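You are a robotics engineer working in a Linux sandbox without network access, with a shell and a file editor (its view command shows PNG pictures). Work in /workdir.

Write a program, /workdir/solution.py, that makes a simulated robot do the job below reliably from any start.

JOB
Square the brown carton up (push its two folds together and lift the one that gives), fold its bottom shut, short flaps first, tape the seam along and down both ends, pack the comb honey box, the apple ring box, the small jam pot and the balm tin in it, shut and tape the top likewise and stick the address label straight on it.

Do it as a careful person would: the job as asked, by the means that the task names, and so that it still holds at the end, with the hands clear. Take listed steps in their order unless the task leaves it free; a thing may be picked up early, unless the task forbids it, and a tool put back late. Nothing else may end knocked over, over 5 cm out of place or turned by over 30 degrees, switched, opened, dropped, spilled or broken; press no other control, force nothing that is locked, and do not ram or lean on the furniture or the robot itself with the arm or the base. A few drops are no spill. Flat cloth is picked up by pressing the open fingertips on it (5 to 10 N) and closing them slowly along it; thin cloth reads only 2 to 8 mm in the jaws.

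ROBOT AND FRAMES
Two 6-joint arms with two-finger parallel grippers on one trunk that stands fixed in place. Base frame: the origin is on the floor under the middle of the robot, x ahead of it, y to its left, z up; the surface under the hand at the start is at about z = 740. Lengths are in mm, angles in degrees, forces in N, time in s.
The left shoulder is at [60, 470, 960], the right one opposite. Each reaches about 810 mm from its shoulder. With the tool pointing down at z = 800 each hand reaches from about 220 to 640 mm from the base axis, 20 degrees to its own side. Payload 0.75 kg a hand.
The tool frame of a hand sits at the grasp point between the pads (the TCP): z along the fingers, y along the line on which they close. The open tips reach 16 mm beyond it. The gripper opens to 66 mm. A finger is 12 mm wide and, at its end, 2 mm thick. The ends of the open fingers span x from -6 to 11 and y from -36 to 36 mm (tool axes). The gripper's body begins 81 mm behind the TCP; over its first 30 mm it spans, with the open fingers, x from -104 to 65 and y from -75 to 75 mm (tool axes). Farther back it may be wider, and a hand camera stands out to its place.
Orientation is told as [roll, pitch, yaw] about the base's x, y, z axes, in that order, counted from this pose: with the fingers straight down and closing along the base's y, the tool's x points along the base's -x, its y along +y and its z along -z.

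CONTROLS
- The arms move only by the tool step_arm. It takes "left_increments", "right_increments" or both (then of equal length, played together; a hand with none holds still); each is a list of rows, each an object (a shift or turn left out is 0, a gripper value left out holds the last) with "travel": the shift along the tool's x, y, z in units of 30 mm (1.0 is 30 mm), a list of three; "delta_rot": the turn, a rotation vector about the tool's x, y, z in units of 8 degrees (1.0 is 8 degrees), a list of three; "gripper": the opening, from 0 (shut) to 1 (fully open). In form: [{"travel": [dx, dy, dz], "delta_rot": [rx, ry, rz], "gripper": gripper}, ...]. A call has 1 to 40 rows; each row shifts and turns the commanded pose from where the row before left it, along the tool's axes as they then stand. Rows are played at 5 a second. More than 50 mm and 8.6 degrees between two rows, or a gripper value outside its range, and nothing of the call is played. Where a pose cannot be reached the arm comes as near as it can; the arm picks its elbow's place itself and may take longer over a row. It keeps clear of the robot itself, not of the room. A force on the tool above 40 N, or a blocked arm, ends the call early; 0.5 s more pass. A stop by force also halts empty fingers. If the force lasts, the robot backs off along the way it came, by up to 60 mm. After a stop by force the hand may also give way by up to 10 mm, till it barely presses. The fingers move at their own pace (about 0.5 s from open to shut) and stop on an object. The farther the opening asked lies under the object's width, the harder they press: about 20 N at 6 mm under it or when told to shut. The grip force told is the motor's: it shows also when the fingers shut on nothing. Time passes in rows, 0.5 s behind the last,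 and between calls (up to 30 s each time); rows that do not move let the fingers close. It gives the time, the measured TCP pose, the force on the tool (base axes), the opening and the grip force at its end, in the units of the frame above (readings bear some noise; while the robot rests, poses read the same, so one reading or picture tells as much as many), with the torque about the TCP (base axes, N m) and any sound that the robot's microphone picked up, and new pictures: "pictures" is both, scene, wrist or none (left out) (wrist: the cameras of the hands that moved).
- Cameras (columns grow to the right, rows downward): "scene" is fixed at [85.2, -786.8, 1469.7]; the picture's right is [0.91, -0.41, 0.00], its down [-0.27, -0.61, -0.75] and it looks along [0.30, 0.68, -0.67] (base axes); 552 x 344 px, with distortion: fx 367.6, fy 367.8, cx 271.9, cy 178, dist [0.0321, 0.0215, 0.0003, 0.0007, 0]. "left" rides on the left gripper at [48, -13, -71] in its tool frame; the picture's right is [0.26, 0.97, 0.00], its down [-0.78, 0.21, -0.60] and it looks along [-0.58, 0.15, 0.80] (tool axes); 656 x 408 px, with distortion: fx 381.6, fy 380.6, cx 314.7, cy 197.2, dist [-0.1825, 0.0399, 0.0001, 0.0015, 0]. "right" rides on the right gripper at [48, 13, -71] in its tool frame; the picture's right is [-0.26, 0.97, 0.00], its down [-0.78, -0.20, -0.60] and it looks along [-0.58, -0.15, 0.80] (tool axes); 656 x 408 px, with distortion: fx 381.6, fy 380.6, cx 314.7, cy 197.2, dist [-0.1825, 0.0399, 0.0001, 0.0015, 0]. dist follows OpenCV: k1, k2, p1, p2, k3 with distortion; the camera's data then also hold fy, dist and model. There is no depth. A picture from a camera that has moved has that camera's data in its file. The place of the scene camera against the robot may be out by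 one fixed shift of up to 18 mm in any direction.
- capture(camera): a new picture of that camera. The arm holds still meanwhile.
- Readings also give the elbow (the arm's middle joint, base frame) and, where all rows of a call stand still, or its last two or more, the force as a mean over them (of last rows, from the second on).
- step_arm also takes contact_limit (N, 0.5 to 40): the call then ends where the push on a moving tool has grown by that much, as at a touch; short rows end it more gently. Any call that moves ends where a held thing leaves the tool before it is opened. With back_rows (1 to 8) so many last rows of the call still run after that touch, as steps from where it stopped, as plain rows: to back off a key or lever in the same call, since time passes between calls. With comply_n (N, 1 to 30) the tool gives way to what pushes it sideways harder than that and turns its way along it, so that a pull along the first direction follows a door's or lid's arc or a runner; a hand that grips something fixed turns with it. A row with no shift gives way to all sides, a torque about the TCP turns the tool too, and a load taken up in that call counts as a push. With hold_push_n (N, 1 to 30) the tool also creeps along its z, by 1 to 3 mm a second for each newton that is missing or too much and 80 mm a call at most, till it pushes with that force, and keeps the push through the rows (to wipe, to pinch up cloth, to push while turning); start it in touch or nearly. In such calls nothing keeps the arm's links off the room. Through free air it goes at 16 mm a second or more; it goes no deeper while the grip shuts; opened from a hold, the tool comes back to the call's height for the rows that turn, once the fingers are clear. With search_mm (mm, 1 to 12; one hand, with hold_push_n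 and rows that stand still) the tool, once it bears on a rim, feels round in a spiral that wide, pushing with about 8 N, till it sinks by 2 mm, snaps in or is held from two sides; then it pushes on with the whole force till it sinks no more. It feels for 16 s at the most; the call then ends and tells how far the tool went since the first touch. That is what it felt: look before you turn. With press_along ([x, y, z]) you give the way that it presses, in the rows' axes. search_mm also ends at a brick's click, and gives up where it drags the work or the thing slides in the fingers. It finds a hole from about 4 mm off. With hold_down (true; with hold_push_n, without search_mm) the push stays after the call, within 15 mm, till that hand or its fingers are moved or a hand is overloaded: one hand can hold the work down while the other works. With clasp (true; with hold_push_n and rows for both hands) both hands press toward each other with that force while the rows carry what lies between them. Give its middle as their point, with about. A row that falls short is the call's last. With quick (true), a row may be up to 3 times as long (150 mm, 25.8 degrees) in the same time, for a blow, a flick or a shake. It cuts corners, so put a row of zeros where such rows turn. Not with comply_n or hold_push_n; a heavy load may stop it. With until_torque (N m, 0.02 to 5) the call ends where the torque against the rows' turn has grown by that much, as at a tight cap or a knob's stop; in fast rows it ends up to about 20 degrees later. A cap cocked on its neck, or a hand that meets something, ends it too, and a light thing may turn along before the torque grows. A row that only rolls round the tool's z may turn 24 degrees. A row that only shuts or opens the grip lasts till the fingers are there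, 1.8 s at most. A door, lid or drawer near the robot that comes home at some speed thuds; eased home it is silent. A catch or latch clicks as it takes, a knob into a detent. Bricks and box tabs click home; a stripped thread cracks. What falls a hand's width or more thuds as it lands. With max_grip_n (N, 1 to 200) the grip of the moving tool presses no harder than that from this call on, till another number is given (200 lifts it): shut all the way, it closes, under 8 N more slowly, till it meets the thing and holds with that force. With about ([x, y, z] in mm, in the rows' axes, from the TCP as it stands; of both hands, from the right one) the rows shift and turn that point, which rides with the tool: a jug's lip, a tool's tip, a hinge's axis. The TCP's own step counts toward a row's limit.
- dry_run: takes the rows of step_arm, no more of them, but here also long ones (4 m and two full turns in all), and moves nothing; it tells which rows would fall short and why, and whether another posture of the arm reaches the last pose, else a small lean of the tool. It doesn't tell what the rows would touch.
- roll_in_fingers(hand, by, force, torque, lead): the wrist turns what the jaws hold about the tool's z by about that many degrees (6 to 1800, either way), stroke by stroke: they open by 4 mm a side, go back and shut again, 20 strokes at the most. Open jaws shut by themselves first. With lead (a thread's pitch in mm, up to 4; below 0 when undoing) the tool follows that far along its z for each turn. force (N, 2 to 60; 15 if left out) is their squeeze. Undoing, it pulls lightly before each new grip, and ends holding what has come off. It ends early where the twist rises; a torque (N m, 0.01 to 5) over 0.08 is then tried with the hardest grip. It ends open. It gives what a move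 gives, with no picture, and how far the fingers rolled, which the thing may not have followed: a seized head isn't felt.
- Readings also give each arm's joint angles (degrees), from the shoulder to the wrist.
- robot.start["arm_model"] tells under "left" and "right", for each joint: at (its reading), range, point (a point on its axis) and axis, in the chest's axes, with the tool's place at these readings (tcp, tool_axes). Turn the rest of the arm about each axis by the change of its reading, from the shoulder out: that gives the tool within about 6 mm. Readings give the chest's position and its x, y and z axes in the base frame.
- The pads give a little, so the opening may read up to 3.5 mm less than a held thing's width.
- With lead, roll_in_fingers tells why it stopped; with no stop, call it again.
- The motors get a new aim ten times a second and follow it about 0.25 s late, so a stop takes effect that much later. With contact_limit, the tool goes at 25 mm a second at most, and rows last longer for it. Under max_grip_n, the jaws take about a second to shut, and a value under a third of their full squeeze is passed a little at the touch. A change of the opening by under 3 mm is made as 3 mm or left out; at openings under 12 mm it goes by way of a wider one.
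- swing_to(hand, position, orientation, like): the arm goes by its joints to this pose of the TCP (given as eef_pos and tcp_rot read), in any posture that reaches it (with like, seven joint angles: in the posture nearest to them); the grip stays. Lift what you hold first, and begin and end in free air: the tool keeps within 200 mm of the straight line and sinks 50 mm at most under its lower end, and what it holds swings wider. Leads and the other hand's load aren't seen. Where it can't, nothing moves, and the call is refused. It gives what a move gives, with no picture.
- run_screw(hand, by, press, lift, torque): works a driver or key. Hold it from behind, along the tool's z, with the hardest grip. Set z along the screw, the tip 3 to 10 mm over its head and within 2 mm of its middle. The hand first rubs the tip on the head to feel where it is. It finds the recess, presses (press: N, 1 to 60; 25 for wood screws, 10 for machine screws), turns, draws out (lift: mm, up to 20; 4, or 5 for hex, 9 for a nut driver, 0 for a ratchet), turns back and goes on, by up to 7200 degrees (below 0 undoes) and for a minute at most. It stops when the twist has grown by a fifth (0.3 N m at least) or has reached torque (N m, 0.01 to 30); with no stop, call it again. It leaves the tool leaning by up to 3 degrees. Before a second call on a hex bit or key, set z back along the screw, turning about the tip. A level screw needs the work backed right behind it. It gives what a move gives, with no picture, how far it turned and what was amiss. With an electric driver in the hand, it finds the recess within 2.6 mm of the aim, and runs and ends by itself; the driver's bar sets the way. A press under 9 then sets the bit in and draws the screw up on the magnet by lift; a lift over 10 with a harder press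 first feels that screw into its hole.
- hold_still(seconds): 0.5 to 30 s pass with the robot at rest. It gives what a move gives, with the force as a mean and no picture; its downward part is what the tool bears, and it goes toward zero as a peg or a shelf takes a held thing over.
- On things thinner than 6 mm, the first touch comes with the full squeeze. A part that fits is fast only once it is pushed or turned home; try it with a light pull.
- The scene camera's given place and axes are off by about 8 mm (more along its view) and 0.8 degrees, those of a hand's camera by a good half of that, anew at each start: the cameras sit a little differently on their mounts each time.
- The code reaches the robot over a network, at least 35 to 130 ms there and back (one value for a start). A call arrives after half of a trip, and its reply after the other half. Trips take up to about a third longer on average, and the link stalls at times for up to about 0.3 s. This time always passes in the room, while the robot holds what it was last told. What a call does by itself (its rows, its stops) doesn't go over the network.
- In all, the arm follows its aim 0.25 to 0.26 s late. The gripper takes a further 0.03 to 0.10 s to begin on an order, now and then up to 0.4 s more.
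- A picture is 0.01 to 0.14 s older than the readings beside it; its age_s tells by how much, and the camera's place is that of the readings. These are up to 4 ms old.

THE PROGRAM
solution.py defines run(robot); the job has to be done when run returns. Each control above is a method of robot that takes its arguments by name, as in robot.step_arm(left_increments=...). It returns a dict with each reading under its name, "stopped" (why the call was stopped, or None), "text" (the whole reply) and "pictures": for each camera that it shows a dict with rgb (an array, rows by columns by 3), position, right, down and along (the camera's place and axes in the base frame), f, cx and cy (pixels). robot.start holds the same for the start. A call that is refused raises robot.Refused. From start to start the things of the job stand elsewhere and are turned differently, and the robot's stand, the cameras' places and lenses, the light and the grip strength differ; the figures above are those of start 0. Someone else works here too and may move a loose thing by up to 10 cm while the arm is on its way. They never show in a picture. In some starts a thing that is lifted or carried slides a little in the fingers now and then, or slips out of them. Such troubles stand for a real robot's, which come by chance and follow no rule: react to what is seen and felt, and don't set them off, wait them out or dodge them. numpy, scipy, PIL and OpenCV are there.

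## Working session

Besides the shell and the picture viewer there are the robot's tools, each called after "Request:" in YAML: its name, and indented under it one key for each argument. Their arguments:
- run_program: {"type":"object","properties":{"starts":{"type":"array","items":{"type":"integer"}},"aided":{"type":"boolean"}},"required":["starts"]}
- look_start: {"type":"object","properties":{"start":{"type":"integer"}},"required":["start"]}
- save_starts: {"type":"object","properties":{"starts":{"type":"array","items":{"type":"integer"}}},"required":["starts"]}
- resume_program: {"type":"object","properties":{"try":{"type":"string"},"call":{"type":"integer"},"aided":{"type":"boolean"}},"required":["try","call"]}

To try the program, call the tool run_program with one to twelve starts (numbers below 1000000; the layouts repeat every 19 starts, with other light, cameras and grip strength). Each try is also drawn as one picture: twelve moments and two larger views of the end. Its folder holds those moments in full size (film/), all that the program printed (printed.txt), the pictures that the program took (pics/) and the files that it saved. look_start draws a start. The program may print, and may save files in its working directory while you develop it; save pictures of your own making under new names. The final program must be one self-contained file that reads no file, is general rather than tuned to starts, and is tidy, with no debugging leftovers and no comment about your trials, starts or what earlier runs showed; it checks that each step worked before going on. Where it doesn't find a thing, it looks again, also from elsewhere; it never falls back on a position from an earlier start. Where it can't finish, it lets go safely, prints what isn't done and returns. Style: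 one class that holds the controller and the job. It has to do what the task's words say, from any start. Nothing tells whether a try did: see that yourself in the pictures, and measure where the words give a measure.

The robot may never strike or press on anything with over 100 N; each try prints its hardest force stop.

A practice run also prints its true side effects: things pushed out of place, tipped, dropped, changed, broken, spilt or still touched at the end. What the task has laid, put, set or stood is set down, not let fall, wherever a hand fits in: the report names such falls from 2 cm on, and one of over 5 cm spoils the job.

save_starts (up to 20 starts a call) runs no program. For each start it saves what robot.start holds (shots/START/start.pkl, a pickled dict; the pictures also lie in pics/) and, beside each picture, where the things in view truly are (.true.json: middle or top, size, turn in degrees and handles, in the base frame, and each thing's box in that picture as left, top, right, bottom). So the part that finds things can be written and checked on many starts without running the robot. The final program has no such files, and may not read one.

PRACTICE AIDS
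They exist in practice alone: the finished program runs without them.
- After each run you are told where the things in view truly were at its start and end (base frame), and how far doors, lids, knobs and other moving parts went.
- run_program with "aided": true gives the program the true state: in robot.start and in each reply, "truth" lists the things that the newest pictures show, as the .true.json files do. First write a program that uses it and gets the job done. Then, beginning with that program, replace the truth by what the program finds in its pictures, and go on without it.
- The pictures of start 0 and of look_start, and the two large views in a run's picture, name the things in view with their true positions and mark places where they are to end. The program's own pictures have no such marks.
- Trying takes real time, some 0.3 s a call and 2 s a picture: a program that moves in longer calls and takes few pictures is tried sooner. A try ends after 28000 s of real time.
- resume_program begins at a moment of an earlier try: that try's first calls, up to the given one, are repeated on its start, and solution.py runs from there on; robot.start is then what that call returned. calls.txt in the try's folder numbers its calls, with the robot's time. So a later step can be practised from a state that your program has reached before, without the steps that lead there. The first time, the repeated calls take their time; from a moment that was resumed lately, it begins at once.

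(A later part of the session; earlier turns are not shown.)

Request:
run_program:
  starts: [133,136,138,139,141,144,42,74]
  aided: true

```text
start 133: the program ran to its end; ended at 105 s after 34 calls; force stops 0; side effects: none; picture: runs/080_start133/film.png
truly, at the start (base frame, mm): brown carton middle [358.0, -195.0, 742.0], turned -90.0 degrees; comb honey box middle [294.0, -3.0, 755.0], turned -97.0 degrees; brown carton inside top [313.0, -195.0, 828.0], turned -90.0 degrees; apple ring box middle [444.0, 189.0, 758.0], turned 153.0 degrees; small jam pot middle [253.0, 130.0, 759.0], turned -90.0 degrees; balm tin middle [337.0, 169.0, 753.0], turned -168.0 degrees; address label middle [503.0, 50.0, 815.0], turned -90.0 degrees; brown carton left wall middle [358.0, -160.0, 749.0], turned to 2.0 degrees (shut 90.0, open 0.0); brown carton back wall middle [358.0, -365.0, 752.0], turned to 178.0 degrees (shut 90.0, open 0.0); brown carton front top flap middle [452.0, -195.0, 742.0], turned to 0.0 degrees (shut 90.0, open 0.0); brown carton left top flap middle [448.0, -160.0, 749.0], turned to 0.0 degrees (shut 90.0, open 0.0); brown carton back top flap middle [452.0, -365.0, 752.0], turned to 0.0 degrees (shut 90.0, open 0.0); brown carton front bottom flap middle [264.0, -195.0, 742.0], turned to 0.0 degrees (shut 90.0, open 0.0); brown carton left bottom flap middle [268.0, -160.0, 749.0], turned to 0.0 degrees (shut 90.0, open 0.0); brown carton back bottom flap middle [264.0, -365.0, 752.0], turned to 0.0 degrees (shut 90.0, open 0.0); label feeder middle [529.0, 50.0, 777.0], turned -90.0 degrees
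truly, at the end (base frame, mm): brown carton middle [358.0, -195.0, 742.0], turned -90.0 degrees; comb honey box middle [294.0, -3.0, 755.0], turned -97.0 degrees; brown carton inside top [313.0, -195.0, 828.0], turned -90.0 degrees; apple ring box middle [444.0, 189.0, 758.0], turned 153.0 degrees; small jam pot middle [253.0, 130.0, 759.0], turned -90.0 degrees; balm tin middle [337.0, 169.0, 753.0], turned -168.0 degrees; address label middle [503.0, 50.0, 815.0], turned -90.0 degrees; label feeder middle [529.0, 50.0, 777.0], turned -90.0 degrees; red tape gun middle [392.0, -626.0, 769.0], turned 10.0 degrees; brown carton left top flap middle [448.0, -160.0, 749.0], turned to 0.0 degrees (shut 90.0, open 0.0); brown carton left wall middle [358.0, -160.0, 749.0], turned to 2.0 degrees (shut 90.0, open 0.0); brown carton front top flap middle [452.0, -195.0, 742.0], turned to 0.0 degrees (shut 90.0, open 0.0); brown carton left bottom flap middle [268.0, -160.0, 749.0], turned to 0.0 degrees (shut 90.0, open 0.0); brown carton right top flap middle [448.0, -400.0, 745.0], turned to -0.0 degrees (shut 90.0, open 0.0); brown carton right wall middle [358.0, -400.0, 745.0], turned to 2.0 degrees (shut 90.0, open 0.0); brown carton front bottom flap middle [264.0, -195.0, 742.0], turned to 0.0 degrees (shut 90.0, open 0.0)
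truly, parts that move: brown carton left wall turns from 90 (shut) to 0 (open) degrees: 2 at the start, 2 to 2 on the way, 2 at the end; brown carton back wall turns from 90 (shut) to 0 (open) degrees: 178 at the start, 178 to 178 on the way, 178 at the end; brown carton front top flap turns from 90 (shut) to 0 (open) degrees: 0 at the start, 0 to 0 on the way, 0 at the end; brown carton left top flap turns from 90 (shut) to 0 (open) degrees: 0 at the start, 0 to 0 on the way, 0 at the end; brown carton back top flap turns from 90 (shut) to 0 (open) degrees: 0 at the start, 0 to 0 on the way, 0 at the end; brown carton front bottom flap turns from 90 (shut) to 0 (open) degrees: 0 at the start, 0 to 0 on the way, 0 at the end; brown carton left bottom flap turns from 90 (shut) to 0 (open) degrees: 0 at the start, 0 to 0 on the way, 0 at the end; brown carton back bottom flap turns from 90 (shut) to 0 (open) degrees: 0 at the start, 0 to 0 on the way, 0 at the end

start 136: the program ran to its end; ended at 1320 s after 477 calls; force stops 0; side effects: none; picture: runs/080_start136/film.png
truly, at the start (base frame, mm): brown carton middle [294.0, -265.0, 742.0], turned -94.0 degrees; comb honey box middle [256.0, -34.0, 755.0], turned -109.0 degrees; brown carton inside top [249.0, -262.0, 828.0], turned -94.0 degrees; apple ring box middle [384.0, 16.0, 758.0], turned -5.0 degrees; small jam pot middle [450.0, 107.0, 759.0], turned -10.0 degrees; balm tin middle [256.0, 122.0, 753.0], turned -121.0 degrees; address label middle [530.0, 12.0, 815.0], turned -90.0 degrees; brown carton back top flap middle [375.0, -441.0, 752.0], turned to 0.0 degrees (shut 90.0, open 0.0); brown carton back wall middle [282.0, -434.0, 752.0], turned to 178.0 degrees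 (shut 90.0, open 0.0); brown carton back bottom flap middle [188.0, -428.0, 752.0], turned to 0.0 degrees (shut 90.0, open 0.0); brown carton front top flap middle [388.0, -272.0, 742.0], turned to 0.0 degrees (shut 90.0, open 0.0); brown carton left top flap middle [386.0, -236.0, 749.0], turned to 0.0 degrees (shut 90.0, open 0.0); brown carton left wall middle [296.0, -230.0, 749.0], turned to 2.0 degrees (shut 90.0, open 0.0); label feeder middle [556.0, 12.0, 777.0], turned -90.0 degrees; brown carton front bottom flap middle [200.0, -258.0, 742.0], turned to 0.0 degrees (shut 90.0, open 0.0); brown carton left bottom flap middle [207.0, -223.0, 749.0], turned to 0.0 degrees (shut 90.0, open 0.0)
truly, at the end (base frame, mm): brown carton middle [452.0, -169.0, 792.0], turned -70.0 degrees; address label middle [416.0, -182.0, 845.0], turned -162.0 degrees; brown carton right top flap middle [397.0, -274.0, 839.0], turned to 89.9 degrees (shut 90.0, open 0.0); brown carton back top flap middle [330.0, -215.0, 843.0], turned to 90.2 degrees (shut 90.0, open 0.0); brown carton front top flap middle [411.0, -183.0, 843.0], turned to 90.2 degrees (shut 90.0, open 0.0); brown carton right wall middle [412.0, -314.0, 792.0], turned to 89.0 degrees (shut 90.0, open 0.0); brown carton left top flap middle [345.0, -125.0, 839.0], turned to 89.9 degrees (shut 90.0, open 0.0); brown carton back wall middle [290.0, -230.0, 792.0], turned to 91.0 degrees (shut 90.0, open 0.0); brown carton left wall middle [330.0, -85.0, 792.0], turned to 89.0 degrees (shut 90.0, open 0.0); leaflet middle [686.0, -302.0, 873.0], turned -96.0 degrees; label feeder middle [556.0, 12.0, 777.0], turned -90.0 degrees
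truly, parts that move: brown carton back top flap turns from 90 (shut) to 0 (open) degrees: 0 at the start, 0 to 90.3 on the way, 90.2 at the end; brown carton back wall turns from 90 (shut) to 0 (open) degrees: 178 at the start, 45 to 178 on the way, 91 at the end; brown carton back bottom flap turns from 90 (shut) to 0 (open) degrees: 0 at the start, -5.4 to 90.3 on the way, 90 at the end; brown carton front top flap turns from 90 (shut) to 0 (open) degrees: 0 at the start, -2.4 to 90.3 on the way, 90.2 at the end; brown carton left top flap turns from 90 (shut) to 0 (open) degrees: 0 at the start, 0 to 93.8 on the way, 89.9 at the end; brown carton left wall turns from 90 (shut) to 0 (open) degrees: 2 at the start, 2 to 135 on the way, 89 at the end; brown carton front bottom flap turns from 90 (shut) to 0 (open) degrees: 0 at the start, -1.3 to 90.3 on the way, 90 at the end; brown carton left bottom flap turns from 90 (shut) to 0 (open) degrees: 0 at the start, -2.9 to 95.1 on the way, 89.7 at the end

start 138: the program ran to its end; ended at 1213 s after 427 calls; force stops 0; side effects: none; picture: runs/080_start138/film.png
truly, at the start (base frame, mm): brown carton middle [358.0, -145.0, 742.0], turned -90.0 degrees; comb honey box middle [253.0, 70.0, 755.0], turned -87.0 degrees; brown carton inside top [313.0, -145.0, 828.0], turned -90.0 degrees; apple ring box middle [380.0, 79.0, 758.0], turned 174.0 degrees; small jam pot middle [292.0, 238.0, 759.0], turned 8.0 degrees; balm tin middle [435.0, 207.0, 753.0], turned -171.0 degrees; address label middle [503.0, 100.0, 815.0], turned -90.0 degrees; label feeder middle [529.0, 100.0, 777.0], turned -90.0 degrees; brown carton back top flap middle [452.0, -315.0, 752.0], turned to 0.0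 degrees (shut 90.0, open 0.0); brown carton back wall middle [358.0, -315.0, 752.0], turned to 178.0 degrees (shut 90.0, open 0.0); brown carton front top flap middle [452.0, -145.0, 742.0], turned to 0.0 degrees (shut 90.0, open 0.0); brown carton left top flap middle [448.0, -110.0, 749.0], turned to 0.0 degrees (shut 90.0, open 0.0); brown carton left wall middle [358.0, -110.0, 749.0], turned to 2.0 degrees (shut 90.0, open 0.0); brown carton back bottom flap middle [264.0, -315.0, 752.0], turned to 0.0 degrees (shut 90.0, open 0.0); brown carton front bottom flap middle [264.0, -145.0, 742.0], turned to 0.0 degrees (shut 90.0, open 0.0); brown carton left bottom flap middle [268.0, -110.0, 749.0], turned to 0.0 degrees (shut 90.0, open 0.0)
truly, at the end (base frame, mm): brown carton middle [446.0, -168.0, 792.0], turned -71.0 degrees; address label middle [405.0, -183.0, 845.0], turned -162.0 degrees; brown carton right top flap middle [388.0, -274.0, 839.0], turned to 89.8 degrees (shut 90.0, open 0.0); brown carton back top flap middle [324.0, -216.0, 843.0], turned to 90.1 degrees (shut 90.0, open 0.0); brown carton front top flap middle [405.0, -182.0, 843.0], turned to 90.1 degrees (shut 90.0, open 0.0); brown carton right wall middle [404.0, -314.0, 792.0], turned to 87.8 degrees (shut 90.0, open 0.0); brown carton back wall middle [284.0, -230.0, 792.0], turned to 92.2 degrees (shut 90.0, open 0.0); brown carton left top flap middle [341.0, -124.0, 839.0], turned to 89.8 degrees (shut 90.0, open 0.0); label feeder middle [529.0, 100.0, 777.0], turned -90.0 degrees; brown carton left wall middle [326.0, -83.0, 792.0], turned to 87.8 degrees (shut 90.0, open 0.0); red tape gun middle [402.0, -579.0, 769.0], turned 10.0 degrees
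truly, parts that move: brown carton back top flap turns from 90 (shut) to 0 (open) degrees: 0 at the start, 0 to 90.3 on the way, 90.1 at the end; brown carton back wall turns from 90 (shut) to 0 (open) degrees: 178 at the start, 48.1 to 178 on the way, 92.2 at the end; brown carton front top flap turns from 90 (shut) to 0 (open) degrees: 0 at the start, -3.2 to 90.2 on the way, 90.1 at the end; brown carton left top flap turns from 90 (shut) to 0 (open) degrees: 0 at the start, 0 to 90.6 on the way, 89.8 at the end; brown carton left wall turns from 90 (shut) to 0 (open) degrees: 2 at the start, 2 to 131.9 on the way, 87.8 at the end; brown carton back bottom flap turns from 90 (shut) to 0 (open) degrees: 0 at the start, -2.3 to 90.3 on the way, 90 at the end; brown carton front bottom flap turns from 90 (shut) to 0 (open) degrees: 0 at the start, -0.5 to 90.3 on the way, 90 at the end; brown carton left bottom flap turns from 90 (shut) to 0 (open) degrees: 0 at the start, -0.1 to 96.6 on the way, 89.7 at the end

start 139: the program ran to its end; ended at 1230 s after 455 calls; force stops 0; side effects: none; picture: runs/080_start139/film.png
truly, at the start (base frame, mm): brown carton middle [360.0, -194.0, 742.0], turned -96.0 degrees; comb honey box middle [378.0, 58.0, 755.0], turned -106.0 degrees; brown carton inside top [315.0, -189.0, 828.0], turned -96.0 degrees; apple ring box middle [258.0, 269.0, 758.0], turned 93.0 degrees; small jam pot middle [231.0, -19.0, 759.0], turned -93.0 degrees; balm tin middle [225.0, 62.0, 753.0], turned 27.0 degrees; address label middle [506.0, 46.0, 815.0], turned -61.0 degrees; brown carton left wall middle [364.0, -159.0, 749.0], turned to 2.0 degrees (shut 90.0, open 0.0); brown carton left bottom flap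 middle [274.0, -149.0, 749.0], turned to 0.0 degrees (shut 90.0, open 0.0); brown carton front bottom flap middle [266.0, -184.0, 742.0], turned to 0.0 degrees (shut 90.0, open 0.0); brown carton left top flap middle [453.0, -169.0, 749.0], turned to 0.0 degrees (shut 90.0, open 0.0); brown carton front top flap middle [453.0, -204.0, 742.0], turned to 0.0 degrees (shut 90.0, open 0.0); brown carton back wall middle [342.0, -363.0, 752.0], turned to 178.0 degrees (shut 90.0, open 0.0); brown carton back bottom flap middle [248.0, -353.0, 752.0], turned to 0.0 degrees (shut 90.0, open 0.0); brown carton back top flap middle [435.0, -373.0, 752.0], turned to 0.0 degrees (shut 90.0, open 0.0); brown carton right wall middle [338.0, -398.0, 745.0], turned to 2.0 degrees (shut 90.0, open 0.0)
truly, at the end (base frame, mm): brown carton middle [447.0, -163.0, 792.0], turned -70.0 degrees; address label middle [404.0, -176.0, 845.0], turned -164.0 degrees; brown carton right top flap middle [392.0, -270.0, 839.0], turned to 89.9 degrees (shut 90.0, open 0.0); brown carton back top flap middle [327.0, -213.0, 843.0], turned to 90.2 degrees (shut 90.0, open 0.0); brown carton front top flap middle [406.0, -178.0, 843.0], turned to 90.2 degrees (shut 90.0, open 0.0); brown carton right wall middle [408.0, -310.0, 792.0], turned to 87.7 degrees (shut 90.0, open 0.0); brown carton back wall middle [286.0, -228.0, 792.0], turned to 92.3 degrees (shut 90.0, open 0.0); brown carton left top flap middle [341.0, -121.0, 839.0], turned to 89.9 degrees (shut 90.0, open 0.0); label feeder middle [529.0, 58.0, 777.0], turned -61.0 degrees; brown carton left wall middle [325.0, -81.0, 792.0], turned to 87.7 degrees (shut 90.0, open 0.0); leaflet middle [678.0, -307.0, 873.0], turned -94.0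 degrees
truly, parts that move: brown carton left wall turns from 90 (shut) to 0 (open) degrees: 2 at the start, 2 to 132.7 on the way, 87.7 at the end; brown carton left bottom flap turns from 90 (shut) to 0 (open) degrees: 0 at the start, 0 to 95 on the way, 89.7 at the end; brown carton front bottom flap turns from 90 (shut) to 0 (open) degrees: 0 at the start, -1.5 to 90.3 on the way, 90 at the end; brown carton left top flap turns from 90 (shut) to 0 (open) degrees: 0 at the start, 0 to 91.9 on the way, 89.9 at the end; brown carton front top flap turns from 90 (shut) to 0 (open) degrees: 0 at the start, -3.3 to 90.3 on the way, 90.2 at the end; brown carton back wall turns from 90 (shut) to 0 (open) degrees: 178 at the start, 47.3 to 178 on the way, 92.3 at the end; brown carton back bottom flap turns from 90 (shut) to 0 (open) degrees: 0 at the start, -3.7 to 90.3 on the way, 90 at the end; brown carton back top flap turns from 90 (shut) to 0 (open) degrees: 0 at the start, -0.7 to 90.3 on the way, 90.2 at the end

start 141: the program ran to its end; ended at 1220 s after 454 calls; force stops 0; side effects: none; picture: runs/080_start141/film.png
truly, at the start (base frame, mm): brown carton middle [375.0, -170.0, 742.0], turned -70.0 degrees; comb honey box middle [359.0, 90.0, 755.0], turned -89.0 degrees; brown carton inside top [333.0, -185.0, 828.0], turned -70.0 degrees; apple ring box middle [442.0, 56.0, 758.0], turned -71.0 degrees; small jam pot middle [336.0, 205.0, 759.0], turned 107.0 degrees; balm tin middle [434.0, 209.0, 753.0], turned 89.0 degrees; address label middle [570.0, 88.0, 815.0], turned -68.0 degrees; brown carton left wall middle [363.0, -137.0, 749.0], turned to 2.0 degrees (shut 90.0, open 0.0); brown carton back wall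 middle [432.0, -330.0, 752.0], turned to 178.0 degrees (shut 90.0, open 0.0); brown carton front top flap middle [463.0, -138.0, 742.0], turned to 0.0 degrees (shut 90.0, open 0.0); brown carton left top flap middle [448.0, -107.0, 749.0], turned to 0.0 degrees (shut 90.0, open 0.0); brown carton back top flap middle [520.0, -298.0, 752.0], turned to 0.0 degrees (shut 90.0, open 0.0); brown carton front bottom flap middle [287.0, -201.0, 742.0], turned to 0.0 degrees (shut 90.0, open 0.0); brown carton left bottom flap middle [278.0, -167.0, 749.0], turned to 0.0 degrees (shut 90.0, open 0.0); brown carton back bottom flap middle [343.0, -361.0, 752.0], turned to 0.0 degrees (shut 90.0, open 0.0); label feeder middle [594.0, 98.0, 777.0], turned -68.0 degrees
truly, at the end (base frame, mm): brown carton middle [466.0, -174.0, 792.0], turned -67.0 degrees; address label middle [425.0, -191.0, 845.0], turned -159.0 degrees; brown carton right top flap middle [416.0, -280.0, 839.0], turned to 89.9 degrees (shut 90.0, open 0.0); brown carton back top flap middle [345.0, -225.0, 843.0], turned to 90.2 degrees (shut 90.0, open 0.0); brown carton front top flap middle [426.0, -191.0, 843.0], turned to 90.2 degrees (shut 90.0, open 0.0); brown carton right wall middle [433.0, -320.0, 792.0], turned to 90.0 degrees (shut 90.0, open 0.0); brown carton back wall middle [306.0, -242.0, 792.0], turned to 90.0 degrees (shut 90.0, open 0.0); brown carton left top flap middle [355.0, -136.0, 839.0], turned to 89.9 degrees (shut 90.0, open 0.0); red tape gun middle [511.0, -506.0, 769.0], turned 5.0 degrees; brown carton left wall middle [338.0, -96.0, 792.0], turned to 90.0 degrees (shut 90.0, open 0.0); label feeder middle [594.0, 98.0, 777.0], turned -68.0 degrees
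truly, parts that move: brown carton left wall turns from 90 (shut) to 0 (open) degrees: 2 at the start, 2 to 134.1 on the way, 90 at the end; brown carton back wall turns from 90 (shut) to 0 (open) degrees: 178 at the start, 45.9 to 178 on the way, 90 at the end; brown carton front top flap turns from 90 (shut) to 0 (open) degrees: 0 at the start, -2.9 to 90.3 on the way, 90.2 at the end; brown carton left top flap turns from 90 (shut) to 0 (open) degrees: 0 at the start, 0 to 95.8 on the way, 89.9 at the end; brown carton back top flap turns from 90 (shut) to 0 (open) degrees: 0 at the start, -0.4 to 90.3 on the way, 90.2 at the end; brown carton front bottom flap turns from 90 (shut) to 0 (open) degrees: 0 at the start, -1.5 to 90.3 on the way, 90 at the end; brown carton left bottom flap turns from 90 (shut) to 0 (open) degrees: 0 at the start, 0 to 96.7 on the way, 89.7 at the end; brown carton back bottom flap turns from 90 (shut) to 0 (open) degrees: 0 at the start, -2.2 to 90.3 on the way, 90 at the end

start 144: the program ran to its end; ended at 1260 s after 453 calls; force stops 0; side effects: none; picture: runs/080_start144/film.png
truly, at the start (base frame, mm): brown carton middle [331.0, -119.0, 742.0], turned -93.0 degrees; comb honey box middle [267.0, 84.0, 755.0], turned -123.0 degrees; brown carton inside top [287.0, -116.0, 828.0], turned -93.0 degrees; apple ring box middle [427.0, 95.0, 758.0], turned -17.0 degrees; small jam pot middle [333.0, 320.0, 759.0], turned 168.0 degrees; balm tin middle [305.0, 187.0, 753.0], turned 92.0 degrees; address label middle [467.0, 247.0, 815.0], turned -83.0 degrees; brown carton left wall middle [333.0, -84.0, 749.0], turned to 2.0 degrees (shut 90.0, open 0.0); brown carton left top flap middle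 [423.0, -89.0, 749.0], turned to 0.0 degrees (shut 90.0, open 0.0); brown carton left bottom flap middle [243.0, -79.0, 749.0], turned to 0.0 degrees (shut 90.0, open 0.0); brown carton front top flap middle [425.0, -124.0, 742.0], turned to 0.0 degrees (shut 90.0, open 0.0); label feeder middle [493.0, 250.0, 777.0], turned -83.0 degrees; brown carton front bottom flap middle [238.0, -114.0, 742.0], turned to 0.0 degrees (shut 90.0, open 0.0); brown carton back wall middle [322.0, -289.0, 752.0], turned to 178.0 degrees (shut 90.0, open 0.0); brown carton back top flap middle [416.0, -294.0, 752.0], turned to 0.0 degrees (shut 90.0, open 0.0); brown carton back bottom flap middle [228.0, -283.0, 752.0], turned to 0.0 degrees (shut 90.0, open 0.0)
truly, at the end (base frame, mm): brown carton middle [453.0, -174.0, 792.0], turned -70.0 degrees; address label middle [415.0, -188.0, 845.0], turned -160.0 degrees; brown carton right top flap middle [399.0, -278.0, 839.0], turned to 89.9 degrees (shut 90.0, open 0.0); brown carton back top flap middle [331.0, -219.0, 843.0], turned to 90.2 degrees (shut 90.0, open 0.0); brown carton front top flap middle [412.0, -189.0, 843.0], turned to 90.2 degrees (shut 90.0, open 0.0); brown carton right wall middle [414.0, -318.0, 792.0], turned to 89.9 degrees (shut 90.0, open 0.0); label feeder middle [493.0, 250.0, 777.0], turned -83.0 degrees; brown carton left top flap middle [344.0, -130.0, 839.0], turned to 89.9 degrees (shut 90.0, open 0.0); brown carton back wall middle [290.0, -234.0, 792.0], turned to 90.1 degrees (shut 90.0, open 0.0); red tape gun middle [385.0, -515.0, 769.0], turned -7.0 degrees; brown carton left wall middle [329.0, -90.0, 792.0], turned to 89.9 degrees (shut 90.0, open 0.0)
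truly, parts that move: brown carton left wall turns from 90 (shut) to 0 (open) degrees: 2 at the start, 2 to 135 on the way, 89.9 at the end; brown carton left top flap turns from 90 (shut) to 0 (open) degrees: 0 at the start, 0 to 92.9 on the way, 89.9 at the end; brown carton left bottom flap turns from 90 (shut) to 0 (open) degrees: 0 at the start, 0 to 93.8 on the way, 89.7 at the end; brown carton front top flap turns from 90 (shut) to 0 (open) degrees: 0 at the start, -2.5 to 90.3 on the way, 90.2 at the end; brown carton front bottom flap turns from 90 (shut) to 0 (open) degrees: 0 at the start, 0 to 90.3 on the way, 90 at the end; brown carton back wall turns from 90 (shut) to 0 (open) degrees: 178 at the start, 45 to 178 on the way, 90.1 at the end; brown carton back top flap turns from 90 (shut) to 0 (open) degrees: 0 at the start, -0.3 to 90.3 on the way, 90.2 at the end; brown carton back bottom flap turns from 90 (shut) to 0 (open) degrees: 0 at the start, -2.2 to 90.3 on the way, 90 at the end

start 42: the program ran to its end; ended at 1318 s after 478 calls; force stops 0; side effects: none; picture: runs/080_start42/film.png
truly, at the start (base frame, mm): brown carton middle [353.0, -30.0, 742.0], turned -80.0 degrees; comb honey box middle [284.0, 190.0, 755.0], turned -106.0 degrees; brown carton inside top [309.0, -38.0, 828.0], turned -80.0 degrees; apple ring box middle [388.0, 170.0, 758.0], turned -43.0 degrees; small jam pot middle [535.0, 312.0, 759.0], turned 150.0 degrees; balm tin middle [410.0, 352.0, 753.0], turned -178.0 degrees; address label middle [568.0, 189.0, 815.0], turned -88.0 degrees; brown carton left wall middle [347.0, 4.0, 749.0], turned to 2.0 degrees (shut 90.0, open 0.0); brown carton left bottom flap middle [259.0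, -12.0, 749.0], turned to 0.0 degrees (shut 90.0, open 0.0); brown carton left top flap middle [436.0, 20.0, 749.0], turned to 0.0 degrees (shut 90.0, open 0.0); brown carton front bottom flap middle [261.0, -47.0, 742.0], turned to 0.0 degrees (shut 90.0, open 0.0); brown carton front top flap middle [446.0, -14.0, 742.0], turned to 0.0 degrees (shut 90.0, open 0.0); brown carton back wall middle [383.0, -198.0, 752.0], turned to 178.0 degrees (shut 90.0, open 0.0); brown carton back bottom flap middle [291.0, -214.0, 752.0], turned to 0.0 degrees (shut 90.0, open 0.0); brown carton back top flap middle [476.0, -181.0, 752.0], turned to 0.0 degrees (shut 90.0, open 0.0); brown carton right wall middle [390.0, -232.0, 745.0], turned to 2.0 degrees (shut 90.0, open 0.0)
truly, at the end (base frame, mm): brown carton middle [445.0, -167.0, 792.0], turned -69.0 degrees; address label middle [405.0, -181.0, 845.0], turned -159.0 degrees; brown carton right top flap middle [392.0, -271.0, 839.0], turned to 89.9 degrees (shut 90.0, open 0.0); brown carton back top flap middle [323.0, -213.0, 843.0], turned to 90.2 degrees (shut 90.0, open 0.0); brown carton front top flap middle [404.0, -182.0, 843.0], turned to 90.2 degrees (shut 90.0, open 0.0); brown carton right wall middle [407.0, -311.0, 792.0], turned to 89.9 degrees (shut 90.0, open 0.0); brown carton back wall middle [282.0, -228.0, 792.0], turned to 90.1 degrees (shut 90.0, open 0.0); red tape gun middle [431.0, -434.0, 769.0], turned 15.0 degrees; brown carton left top flap middle [336.0, -124.0, 839.0], turned to 89.9 degrees (shut 90.0, open 0.0); label feeder middle [593.0, 190.0, 777.0], turned -88.0 degrees; brown carton left wall middle [320.0, -83.0, 792.0], turned to 89.9 degrees (shut 90.0, open 0.0)
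truly, parts that move: brown carton left wall turns from 90 (shut) to 0 (open) degrees: 2 at the start, 2 to 135 on the way, 89.9 at the end; brown carton left bottom flap turns from 90 (shut) to 0 (open) degrees: 0 at the start, 0 to 93.9 on the way, 89.7 at the end; brown carton left top flap turns from 90 (shut) to 0 (open) degrees: 0 at the start, 0 to 95.1 on the way, 89.9 at the end; brown carton front bottom flap turns from 90 (shut) to 0 (open) degrees: 0 at the start, 0 to 90.3 on the way, 90.1 at the end; brown carton front top flap turns from 90 (shut) to 0 (open) degrees: 0 at the start, -2.8 to 90.3 on the way, 90.2 at the end; brown carton back wall turns from 90 (shut) to 0 (open) degrees: 178 at the start, 45 to 178 on the way, 90.1 at the end; brown carton back bottom flap turns from 90 (shut) to 0 (open) degrees: 0 at the start, -2.2 to 90.3 on the way, 90 at the end; brown carton back top flap turns from 90 (shut) to 0 (open) degrees: 0 at the start, 0 to 90.3 on the way, 90.2 at the end

start 74: the program ran to its end; ended at 1210 s after 445 calls; force stops 0; side effects: none; picture: runs/080_start74/film.png
truly, at the start (base frame, mm): brown carton middle [316.0, -241.0, 742.0], turned -61.0 degrees; comb honey box middle [268.0, 29.0, 755.0], turned -77.0 degrees; brown carton inside top [277.0, -262.0, 828.0], turned -61.0 degrees; apple ring box middle [372.0, 75.0, 758.0], turned 63.0 degrees; small jam pot middle [285.0, 141.0, 759.0], turned -8.0 degrees; balm tin middle [500.0, 156.0, 753.0], turned -61.0 degrees; address label middle [514.0, 23.0, 815.0], turned -109.0 degrees; brown carton back top flap middle [480.0, -345.0, 752.0], turned to 0.0 degrees (shut 90.0, open 0.0); brown carton back wall middle [398.0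, -390.0, 752.0], turned to 178.0 degrees (shut 90.0, open 0.0); brown carton front top flap middle [399.0, -196.0, 742.0], turned to 0.0 degrees (shut 90.0, open 0.0); brown carton left top flap middle [379.0, -167.0, 749.0], turned to 0.0 degrees (shut 90.0, open 0.0); brown carton left wall middle [300.0, -210.0, 749.0], turned to 2.0 degrees (shut 90.0, open 0.0); brown carton back bottom flap middle [315.0, -435.0, 752.0], turned to 0.0 degrees (shut 90.0, open 0.0); label feeder middle [539.0, 15.0, 777.0], turned -109.0 degrees; leaflet middle [704.0, -297.0, 873.0], turned -92.0 degrees; brown carton front bottom flap middle [234.0, -286.0, 742.0], turned to 0.0 degrees (shut 90.0, open 0.0)
truly, at the end (base frame, mm): brown carton middle [455.0, -151.0, 792.0], turned -66.0 degrees; address label middle [418.0, -169.0, 845.0], turned -156.0 degrees; brown carton right top flap middle [407.0, -262.0, 839.0], turned to 89.8 degrees (shut 90.0, open 0.0); brown carton back top flap middle [338.0, -210.0, 843.0], turned to 90.1 degrees (shut 90.0, open 0.0); brown carton front top flap middle [415.0, -169.0, 843.0], turned to 90.1 degrees (shut 90.0, open 0.0); brown carton right wall middle [426.0, -301.0, 792.0], turned to 87.7 degrees (shut 90.0, open 0.0); brown carton back wall middle [298.0, -228.0, 792.0], turned to 92.3 degrees (shut 90.0, open 0.0); brown carton left top flap middle [346.0, -117.0, 839.0], turned to 89.8 degrees (shut 90.0, open 0.0); brown carton left wall middle [327.0, -78.0, 792.0], turned to 87.7 degrees (shut 90.0, open 0.0); label feeder middle [539.0, 15.0, 777.0], turned -109.0 degrees; leaflet middle [704.0, -297.0, 873.0], turned -92.0 degrees
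truly, parts that move: brown carton back top flap turns from 90 (shut) to 0 (open) degrees: 0 at the start, -0.2 to 90.3 on the way, 90.1 at the end; brown carton back wall turns from 90 (shut) to 0 (open) degrees: 178 at the start, 49 to 178 on the way, 92.3 at the end; brown carton front top flap turns from 90 (shut) to 0 (open) degrees: 0 at the start, -2.7 to 90.1 on the way, 90.1 at the end; brown carton left top flap turns from 90 (shut) to 0 (open) degrees: 0 at the start, 0 to 92 on the way, 89.8 at the end; brown carton left wall turns from 90 (shut) to 0 (open) degrees: 2 at the start, 2 to 131 on the way, 87.7 at the end; brown carton back bottom flap turns from 90 (shut) to 0 (open) degrees: 0 at the start, -2.3 to 90.3 on the way, 90 at the end; brown carton front bottom flap turns from 90 (shut) to 0 (open) degrees: 0 at the start, -1.5 to 90.3 on the way, 90 at the end; brown carton left bottom flap turns from 90 (shut) to 0 (open) degrees: 0 at the start, 0 to 94.4 on the way, 89.7 at the end
```

```bash
cd /workdir/runs; cat 080_start133/out.txt | cut -c1-250; echo; grep "^  tape\|trail\|LOST\|STOP\|FAIL\|label" 080_start*/out.txt | cut -c10-260
```

```text
flat [363.2 -192 -89.4]
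  #14 find small jam pot 0.49 [256 133 91] err [1 1 0]
  #16 find small jam pot 0.50 [256 135 92] err [1 3 0]
  #18 find small jam pot 0.45 [256 133 93] err [1 1 0]
  #20 find small jam pot 0.38 [330 147 4] err [75 15 -0]
  #22 find small jam pot 0.36 [304 34 175] err [49 -98 0]
  #24 find small jam pot 0.35 [275 -69 129] err [20 -201 0]
  #26 find small jam pot 0.34 [446 336 115] err [191 204 0]
  #28 find small jam pot 0.36 [315 19 75] err [60 -113 -0]
  #30 find small jam pot 0.38 [312 32 164] err [57 -100 0]
  #32 find small jam pot 0.37 [312 32 164] err [57 -100 0]
  #34 find small jam pot 0.34 [292 -66 60] err [37 -198 -0]
Traceback (most recent call last):
  File "solution.py", line 2179, in run
    try: exp(s)
         ~~~^^^
  File "solution.py", line 2324, in exp
    setup(s, False); steps(s); s.let_go()
                     ~~~~~^^^
  File "solution.py", line 2227, in steps
    for n in STEPS[STEPS.index(first):STEPS.index(last) + 1]: getattr(s, n)(); s.mark(n)
                                                              ~~~~~~~~~~~~~^^
  File "solution.py", line 2025, in square_carton
    self.insist(self.find_things)
    ~~~~~~~~~~~^^^^^^^^^^^^^^^^^^
  File "solution.py", line 2008, in insist
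    if not any(step(*arguments) for _ in range(7)):
           ~~~^^^^^^^^^^^^^^^^^^^^^^^^^^^^^^^^^^^^
  File "solution.py", line 2008, in <genexpr>
    if not any(step(*arguments) for _ in range(7)):
               ~~~~^^^^^^^^^^^^
  File "solution.py", line 2021, in find_things
    self.search(name, shots)
    ~~~~~~~~~~~^^^^^^^^^^^^^
  File "solution.py", line 992, in search
    raise RuntimeError(f'the {name} is nowhere to be seen')
RuntimeError: the small jam pot is nowhere to be seen


136/out.txt:  trail 12,0,14l13rrr -151,-5,-7l12rrr -135,-8,-10l8 -138,-6,-12l6S -135,-4,-16l18rS -134,-8,-27l37rSrS -134,-9,-28l39rS
136/out.txt:  tape 30 31 31 31 32 31 31 31 31 31 30 31 31 31 21 21
136/out.txt:  trail 13,4,14l14rrr -149,-1,-7l12rrr -136,-3,-10l7 -136,-0,-12l8rS -136,-1,-16l19rS -133,-4,-26l37rSrS -135,-8,-27l37rS
136/out.txt:  tape 30 31 31 32 31 31 32 31 31 31 31 33 28 29 23 22
136/out.txt:== take_label #457 1247s cpu104
136/out.txt:  label [0.7 -2 ] true [-1 -53 48] -1.688479784569779 0
136/out.txt:== label_carton #473 1310s cpu106
138/out.txt:  trail 8,5,15l11rrr -146,9,-4l12rrr -135,8,-7l7 -136,5,-11l6rS -134,6,-16l17rS -133,3,-25l35rSrS -135,-1,-28l38 -136,-0,-25l30 -140,0,-23l25
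138/out.txt:  tape 29 29 30 31 31 31 32 32 32 32 31 31 27 26 24 25
138/out.txt:  trail 7,7,14l12rrr -146,11,-3l13rrr -135,8,1l9r -134,7,-11l9rS -136,4,-17l19 -136,-1,-28l35rSrS -135,-4,-26l36rS
138/out.txt:  tape 29 29 30 31 31 31 32 32 32 31 32 33 21 21 20 18
138/out.txt:== take_label #408 1141s cpu74
138/out.txt:  lay_label room 2 [0, 55, 0]
138/out.txt:  label [0.9 -1 ] true [-2 -53 43] -0.6394900302981341 0
138/out.txt:== label_carton #423 1203s cpu76
139/out.txt:  trail 10,6,14l12rrr -147,7,-6l12rrr -135,9,-6l7 -136,6,-11l6S -137,6,-16l17rSrS -135,2,-26l35rSrS -135,1,-28l37 -137,1,-25l30 -139,1,-24l25
139/out.txt:  tape 31 31 31 31 31 31 32 31 31 31 31 32 31 29 23 22
139/out.txt:#163 492s L[306 -58 905] e[0 0 -1] F[-1 2 -1] g56 STOP ched as far as the arm can: row 4 (row 4: the arm would meet the robot's body; short by 13.0 mm and 4.0 degree
139/out.txt:#167 497s L[310 -67 895] e[1 -1 0] F[0 1 0] g56 R[409 -359 882] e[0 0 0] F[-4 1 1] g56 STOP ched as far as the arm can: row 2 (row 2: the arm would meet the robot's body; short by 3.0 mm and 1.0 degrees
139/out.txt:  #219 LOST comb honey box
139/out.txt:  #276 LOST apple ring box
139/out.txt:#302 804s R[228 -23 791] e[0 0 0] F[-2 -3 -2] g64 STOP ached as far as the arm can: row 3 (row 3: the arm would meet the robot's body; short by 9.0 mm and 0.0 degree
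139/out.txt:  trail 12,2,14l13rrr -142,0,-3l13rrr -136,-3,-5l6 -137,-2,-12l6rS -138,-1,-17l17 -136,-3,-28l34rS -136,-4,-26l35rS
139/out.txt:  tape 30 30 31 32 31 32 31 32 31 31 31 37 26 27 22 23
139/out.txt:== take_label #435 1158s cpu72
139/out.txt:  label [0.9 -3 ] true [-6 -53 42] -3.861919270166112 0
139/out.txt:== label_carton #451 1219s cpu73
141/out.txt:  trail 10,-8,13l11rrr -147,-7,-6l12rrr -134,-10,-8l7 -136,-9,-12l5rS -135,-9,-16l17 -134,-10,-26l35rSrSrS -136,-10,-28l36 -136,-9,-25l30rS
141/out.txt:  tape 30 31 32 32 32 33 33 32 32 31 31 31 34 33 24 22
141/out.txt:  trail 5,-5,13l11rrr -148,-8,-4l12rrr -136,-6,-5l6 -136,-6,-13l7S -135,-8,-17l18 -135,-10,-26l36rSrSrS -136,-10,-26l36rSrS
141/out.txt:  tape 30 31 32 33 33 33 33 33 33 33 32 34 31 31 22 21
141/out.txt:  #430 find label feeder 0.96 [561 86 21] err [-5 0 -0]
141/out.txt:== take_label #434 1148s cpu80
141/out.txt:  label [0.9 -2 ] true [-0 -53 43] -1.9744248847986938 0
141/out.txt:== label_carton #450 1210s cpu81
144/out.txt:  trail 7,2,13l12rrr -149,1,-3l12rrr -134,4,-6l7 -135,2,-11l7rS -135,3,-16l18rS -136,1,-26l36rSrS -137,3,-27l37rS
144/out.txt:  tape 14 29 30 31 31 31 32 32 31 31 31 31 33 33 22 21
144/out.txt:#178 542s L[293 -46 908] e[1 0 0] F[-1 2 2] g56 STOP ched as far as the arm can: row 3 (row 3: the arm would meet the robot's body; short by 4.0 mm and 1.0 degrees
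144/out.txt:  trail 9,3,14l12rrr -153,-4,-3l12rr -134,-4,-4l8 -135,-4,-12l8S -135,-6,-17l20rS -135,-10,-26l37rS -137,-11,-29l37rS
144/out.txt:  tape 30 30 31 31 32 32 32 31 32 31 31 34 28 28 24 22
144/out.txt:  #427 find label feeder 0.57 [454 246 5] err [-8 -2 -2]
144/out.txt:== take_label #433 1189s cpu106
144/out.txt:  lay_label room -0 [0, 55, 0]
144/out.txt:  label [0.9 -1 ] true [0 -53 46] -0.34081166559468556 0
144/out.txt:== label_carton #449 1250s cpu108
42/out.txt:#50 146s L[327 104 756] e[0 -1 1] F[-2 3 1] g30 R[421 -292 905] e[0 0 0] F[-3 -2 -3] g30 STOP stopped in row 14 (right hand): the arm was blocked (hand on something outside); the commanded pose is now the
42/out.txt:  trail 14,5,14l12rrr -148,-3,-7l12rrr -136,-5,-8l6 -137,-3,-11l5S -135,-3,-16l17rS -137,-5,-27l34rS -136,-4,-28l37 -135,-1,-24l30rS
42/out.txt:  tape 31 32 33 33 32 32 32 32 32 31 31 31 32 31 25 23
42/out.txt:  trail 7,-9,13l11rrr -148,-8,-3l11rrr -134,-6,-5l6 -137,-5,-12l6S -133,-8,-16l17 -136,-9,-26l34rSrS -135,-9,-26l35rS
42/out.txt:  tape 31 31 32 33 33 33 33 32 32 33 32 34 28 28 22 20
42/out.txt:== take_label #458 1244s cpu80
42/out.txt:  lay_label room -0 [0, 55, 0]
42/out.txt:  label [0.9 0 ] true [-1 -53 45] 0.23459945845898744 0
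42/out.txt:== label_carton #474 1308s cpu82
74/out.txt:  trail 11,1,14l12rrr -146,3,-5l12rrr -135,5,-6l6 -136,2,-11l5rS -135,1,-16l17rS -134,-2,-25l35rSrS -135,-2,-27l36rS
74/out.txt:  tape 30 30 31 32 31 31 32 32 31 31 31 33 30 31 27 25
74/out.txt:  trail 12,3,14l13rrr -148,-1,-4l12rrr -134,-2,-5l7 -137,-2,-12l6rS -136,-1,-16l17 -134,-5,-27l36rS -137,-3,-27l36rSrS
74/out.txt:  tape 31 30 31 32 32 32 32 32 32 32 31 34 28 28 19 19
74/out.txt:  #418 find label feeder 0.98 [512 22 -19] err [-7 2 0]
74/out.txt:== take_label #425 1138s cpu107
74/out.txt:  lay_label room -3 [0, 55, 0]
74/out.txt:  label [0.9 0 ] true [-2 -53 46] 0.1034730424375141 0
74/out.txt:== label_carton #441 1200s cpu109
```

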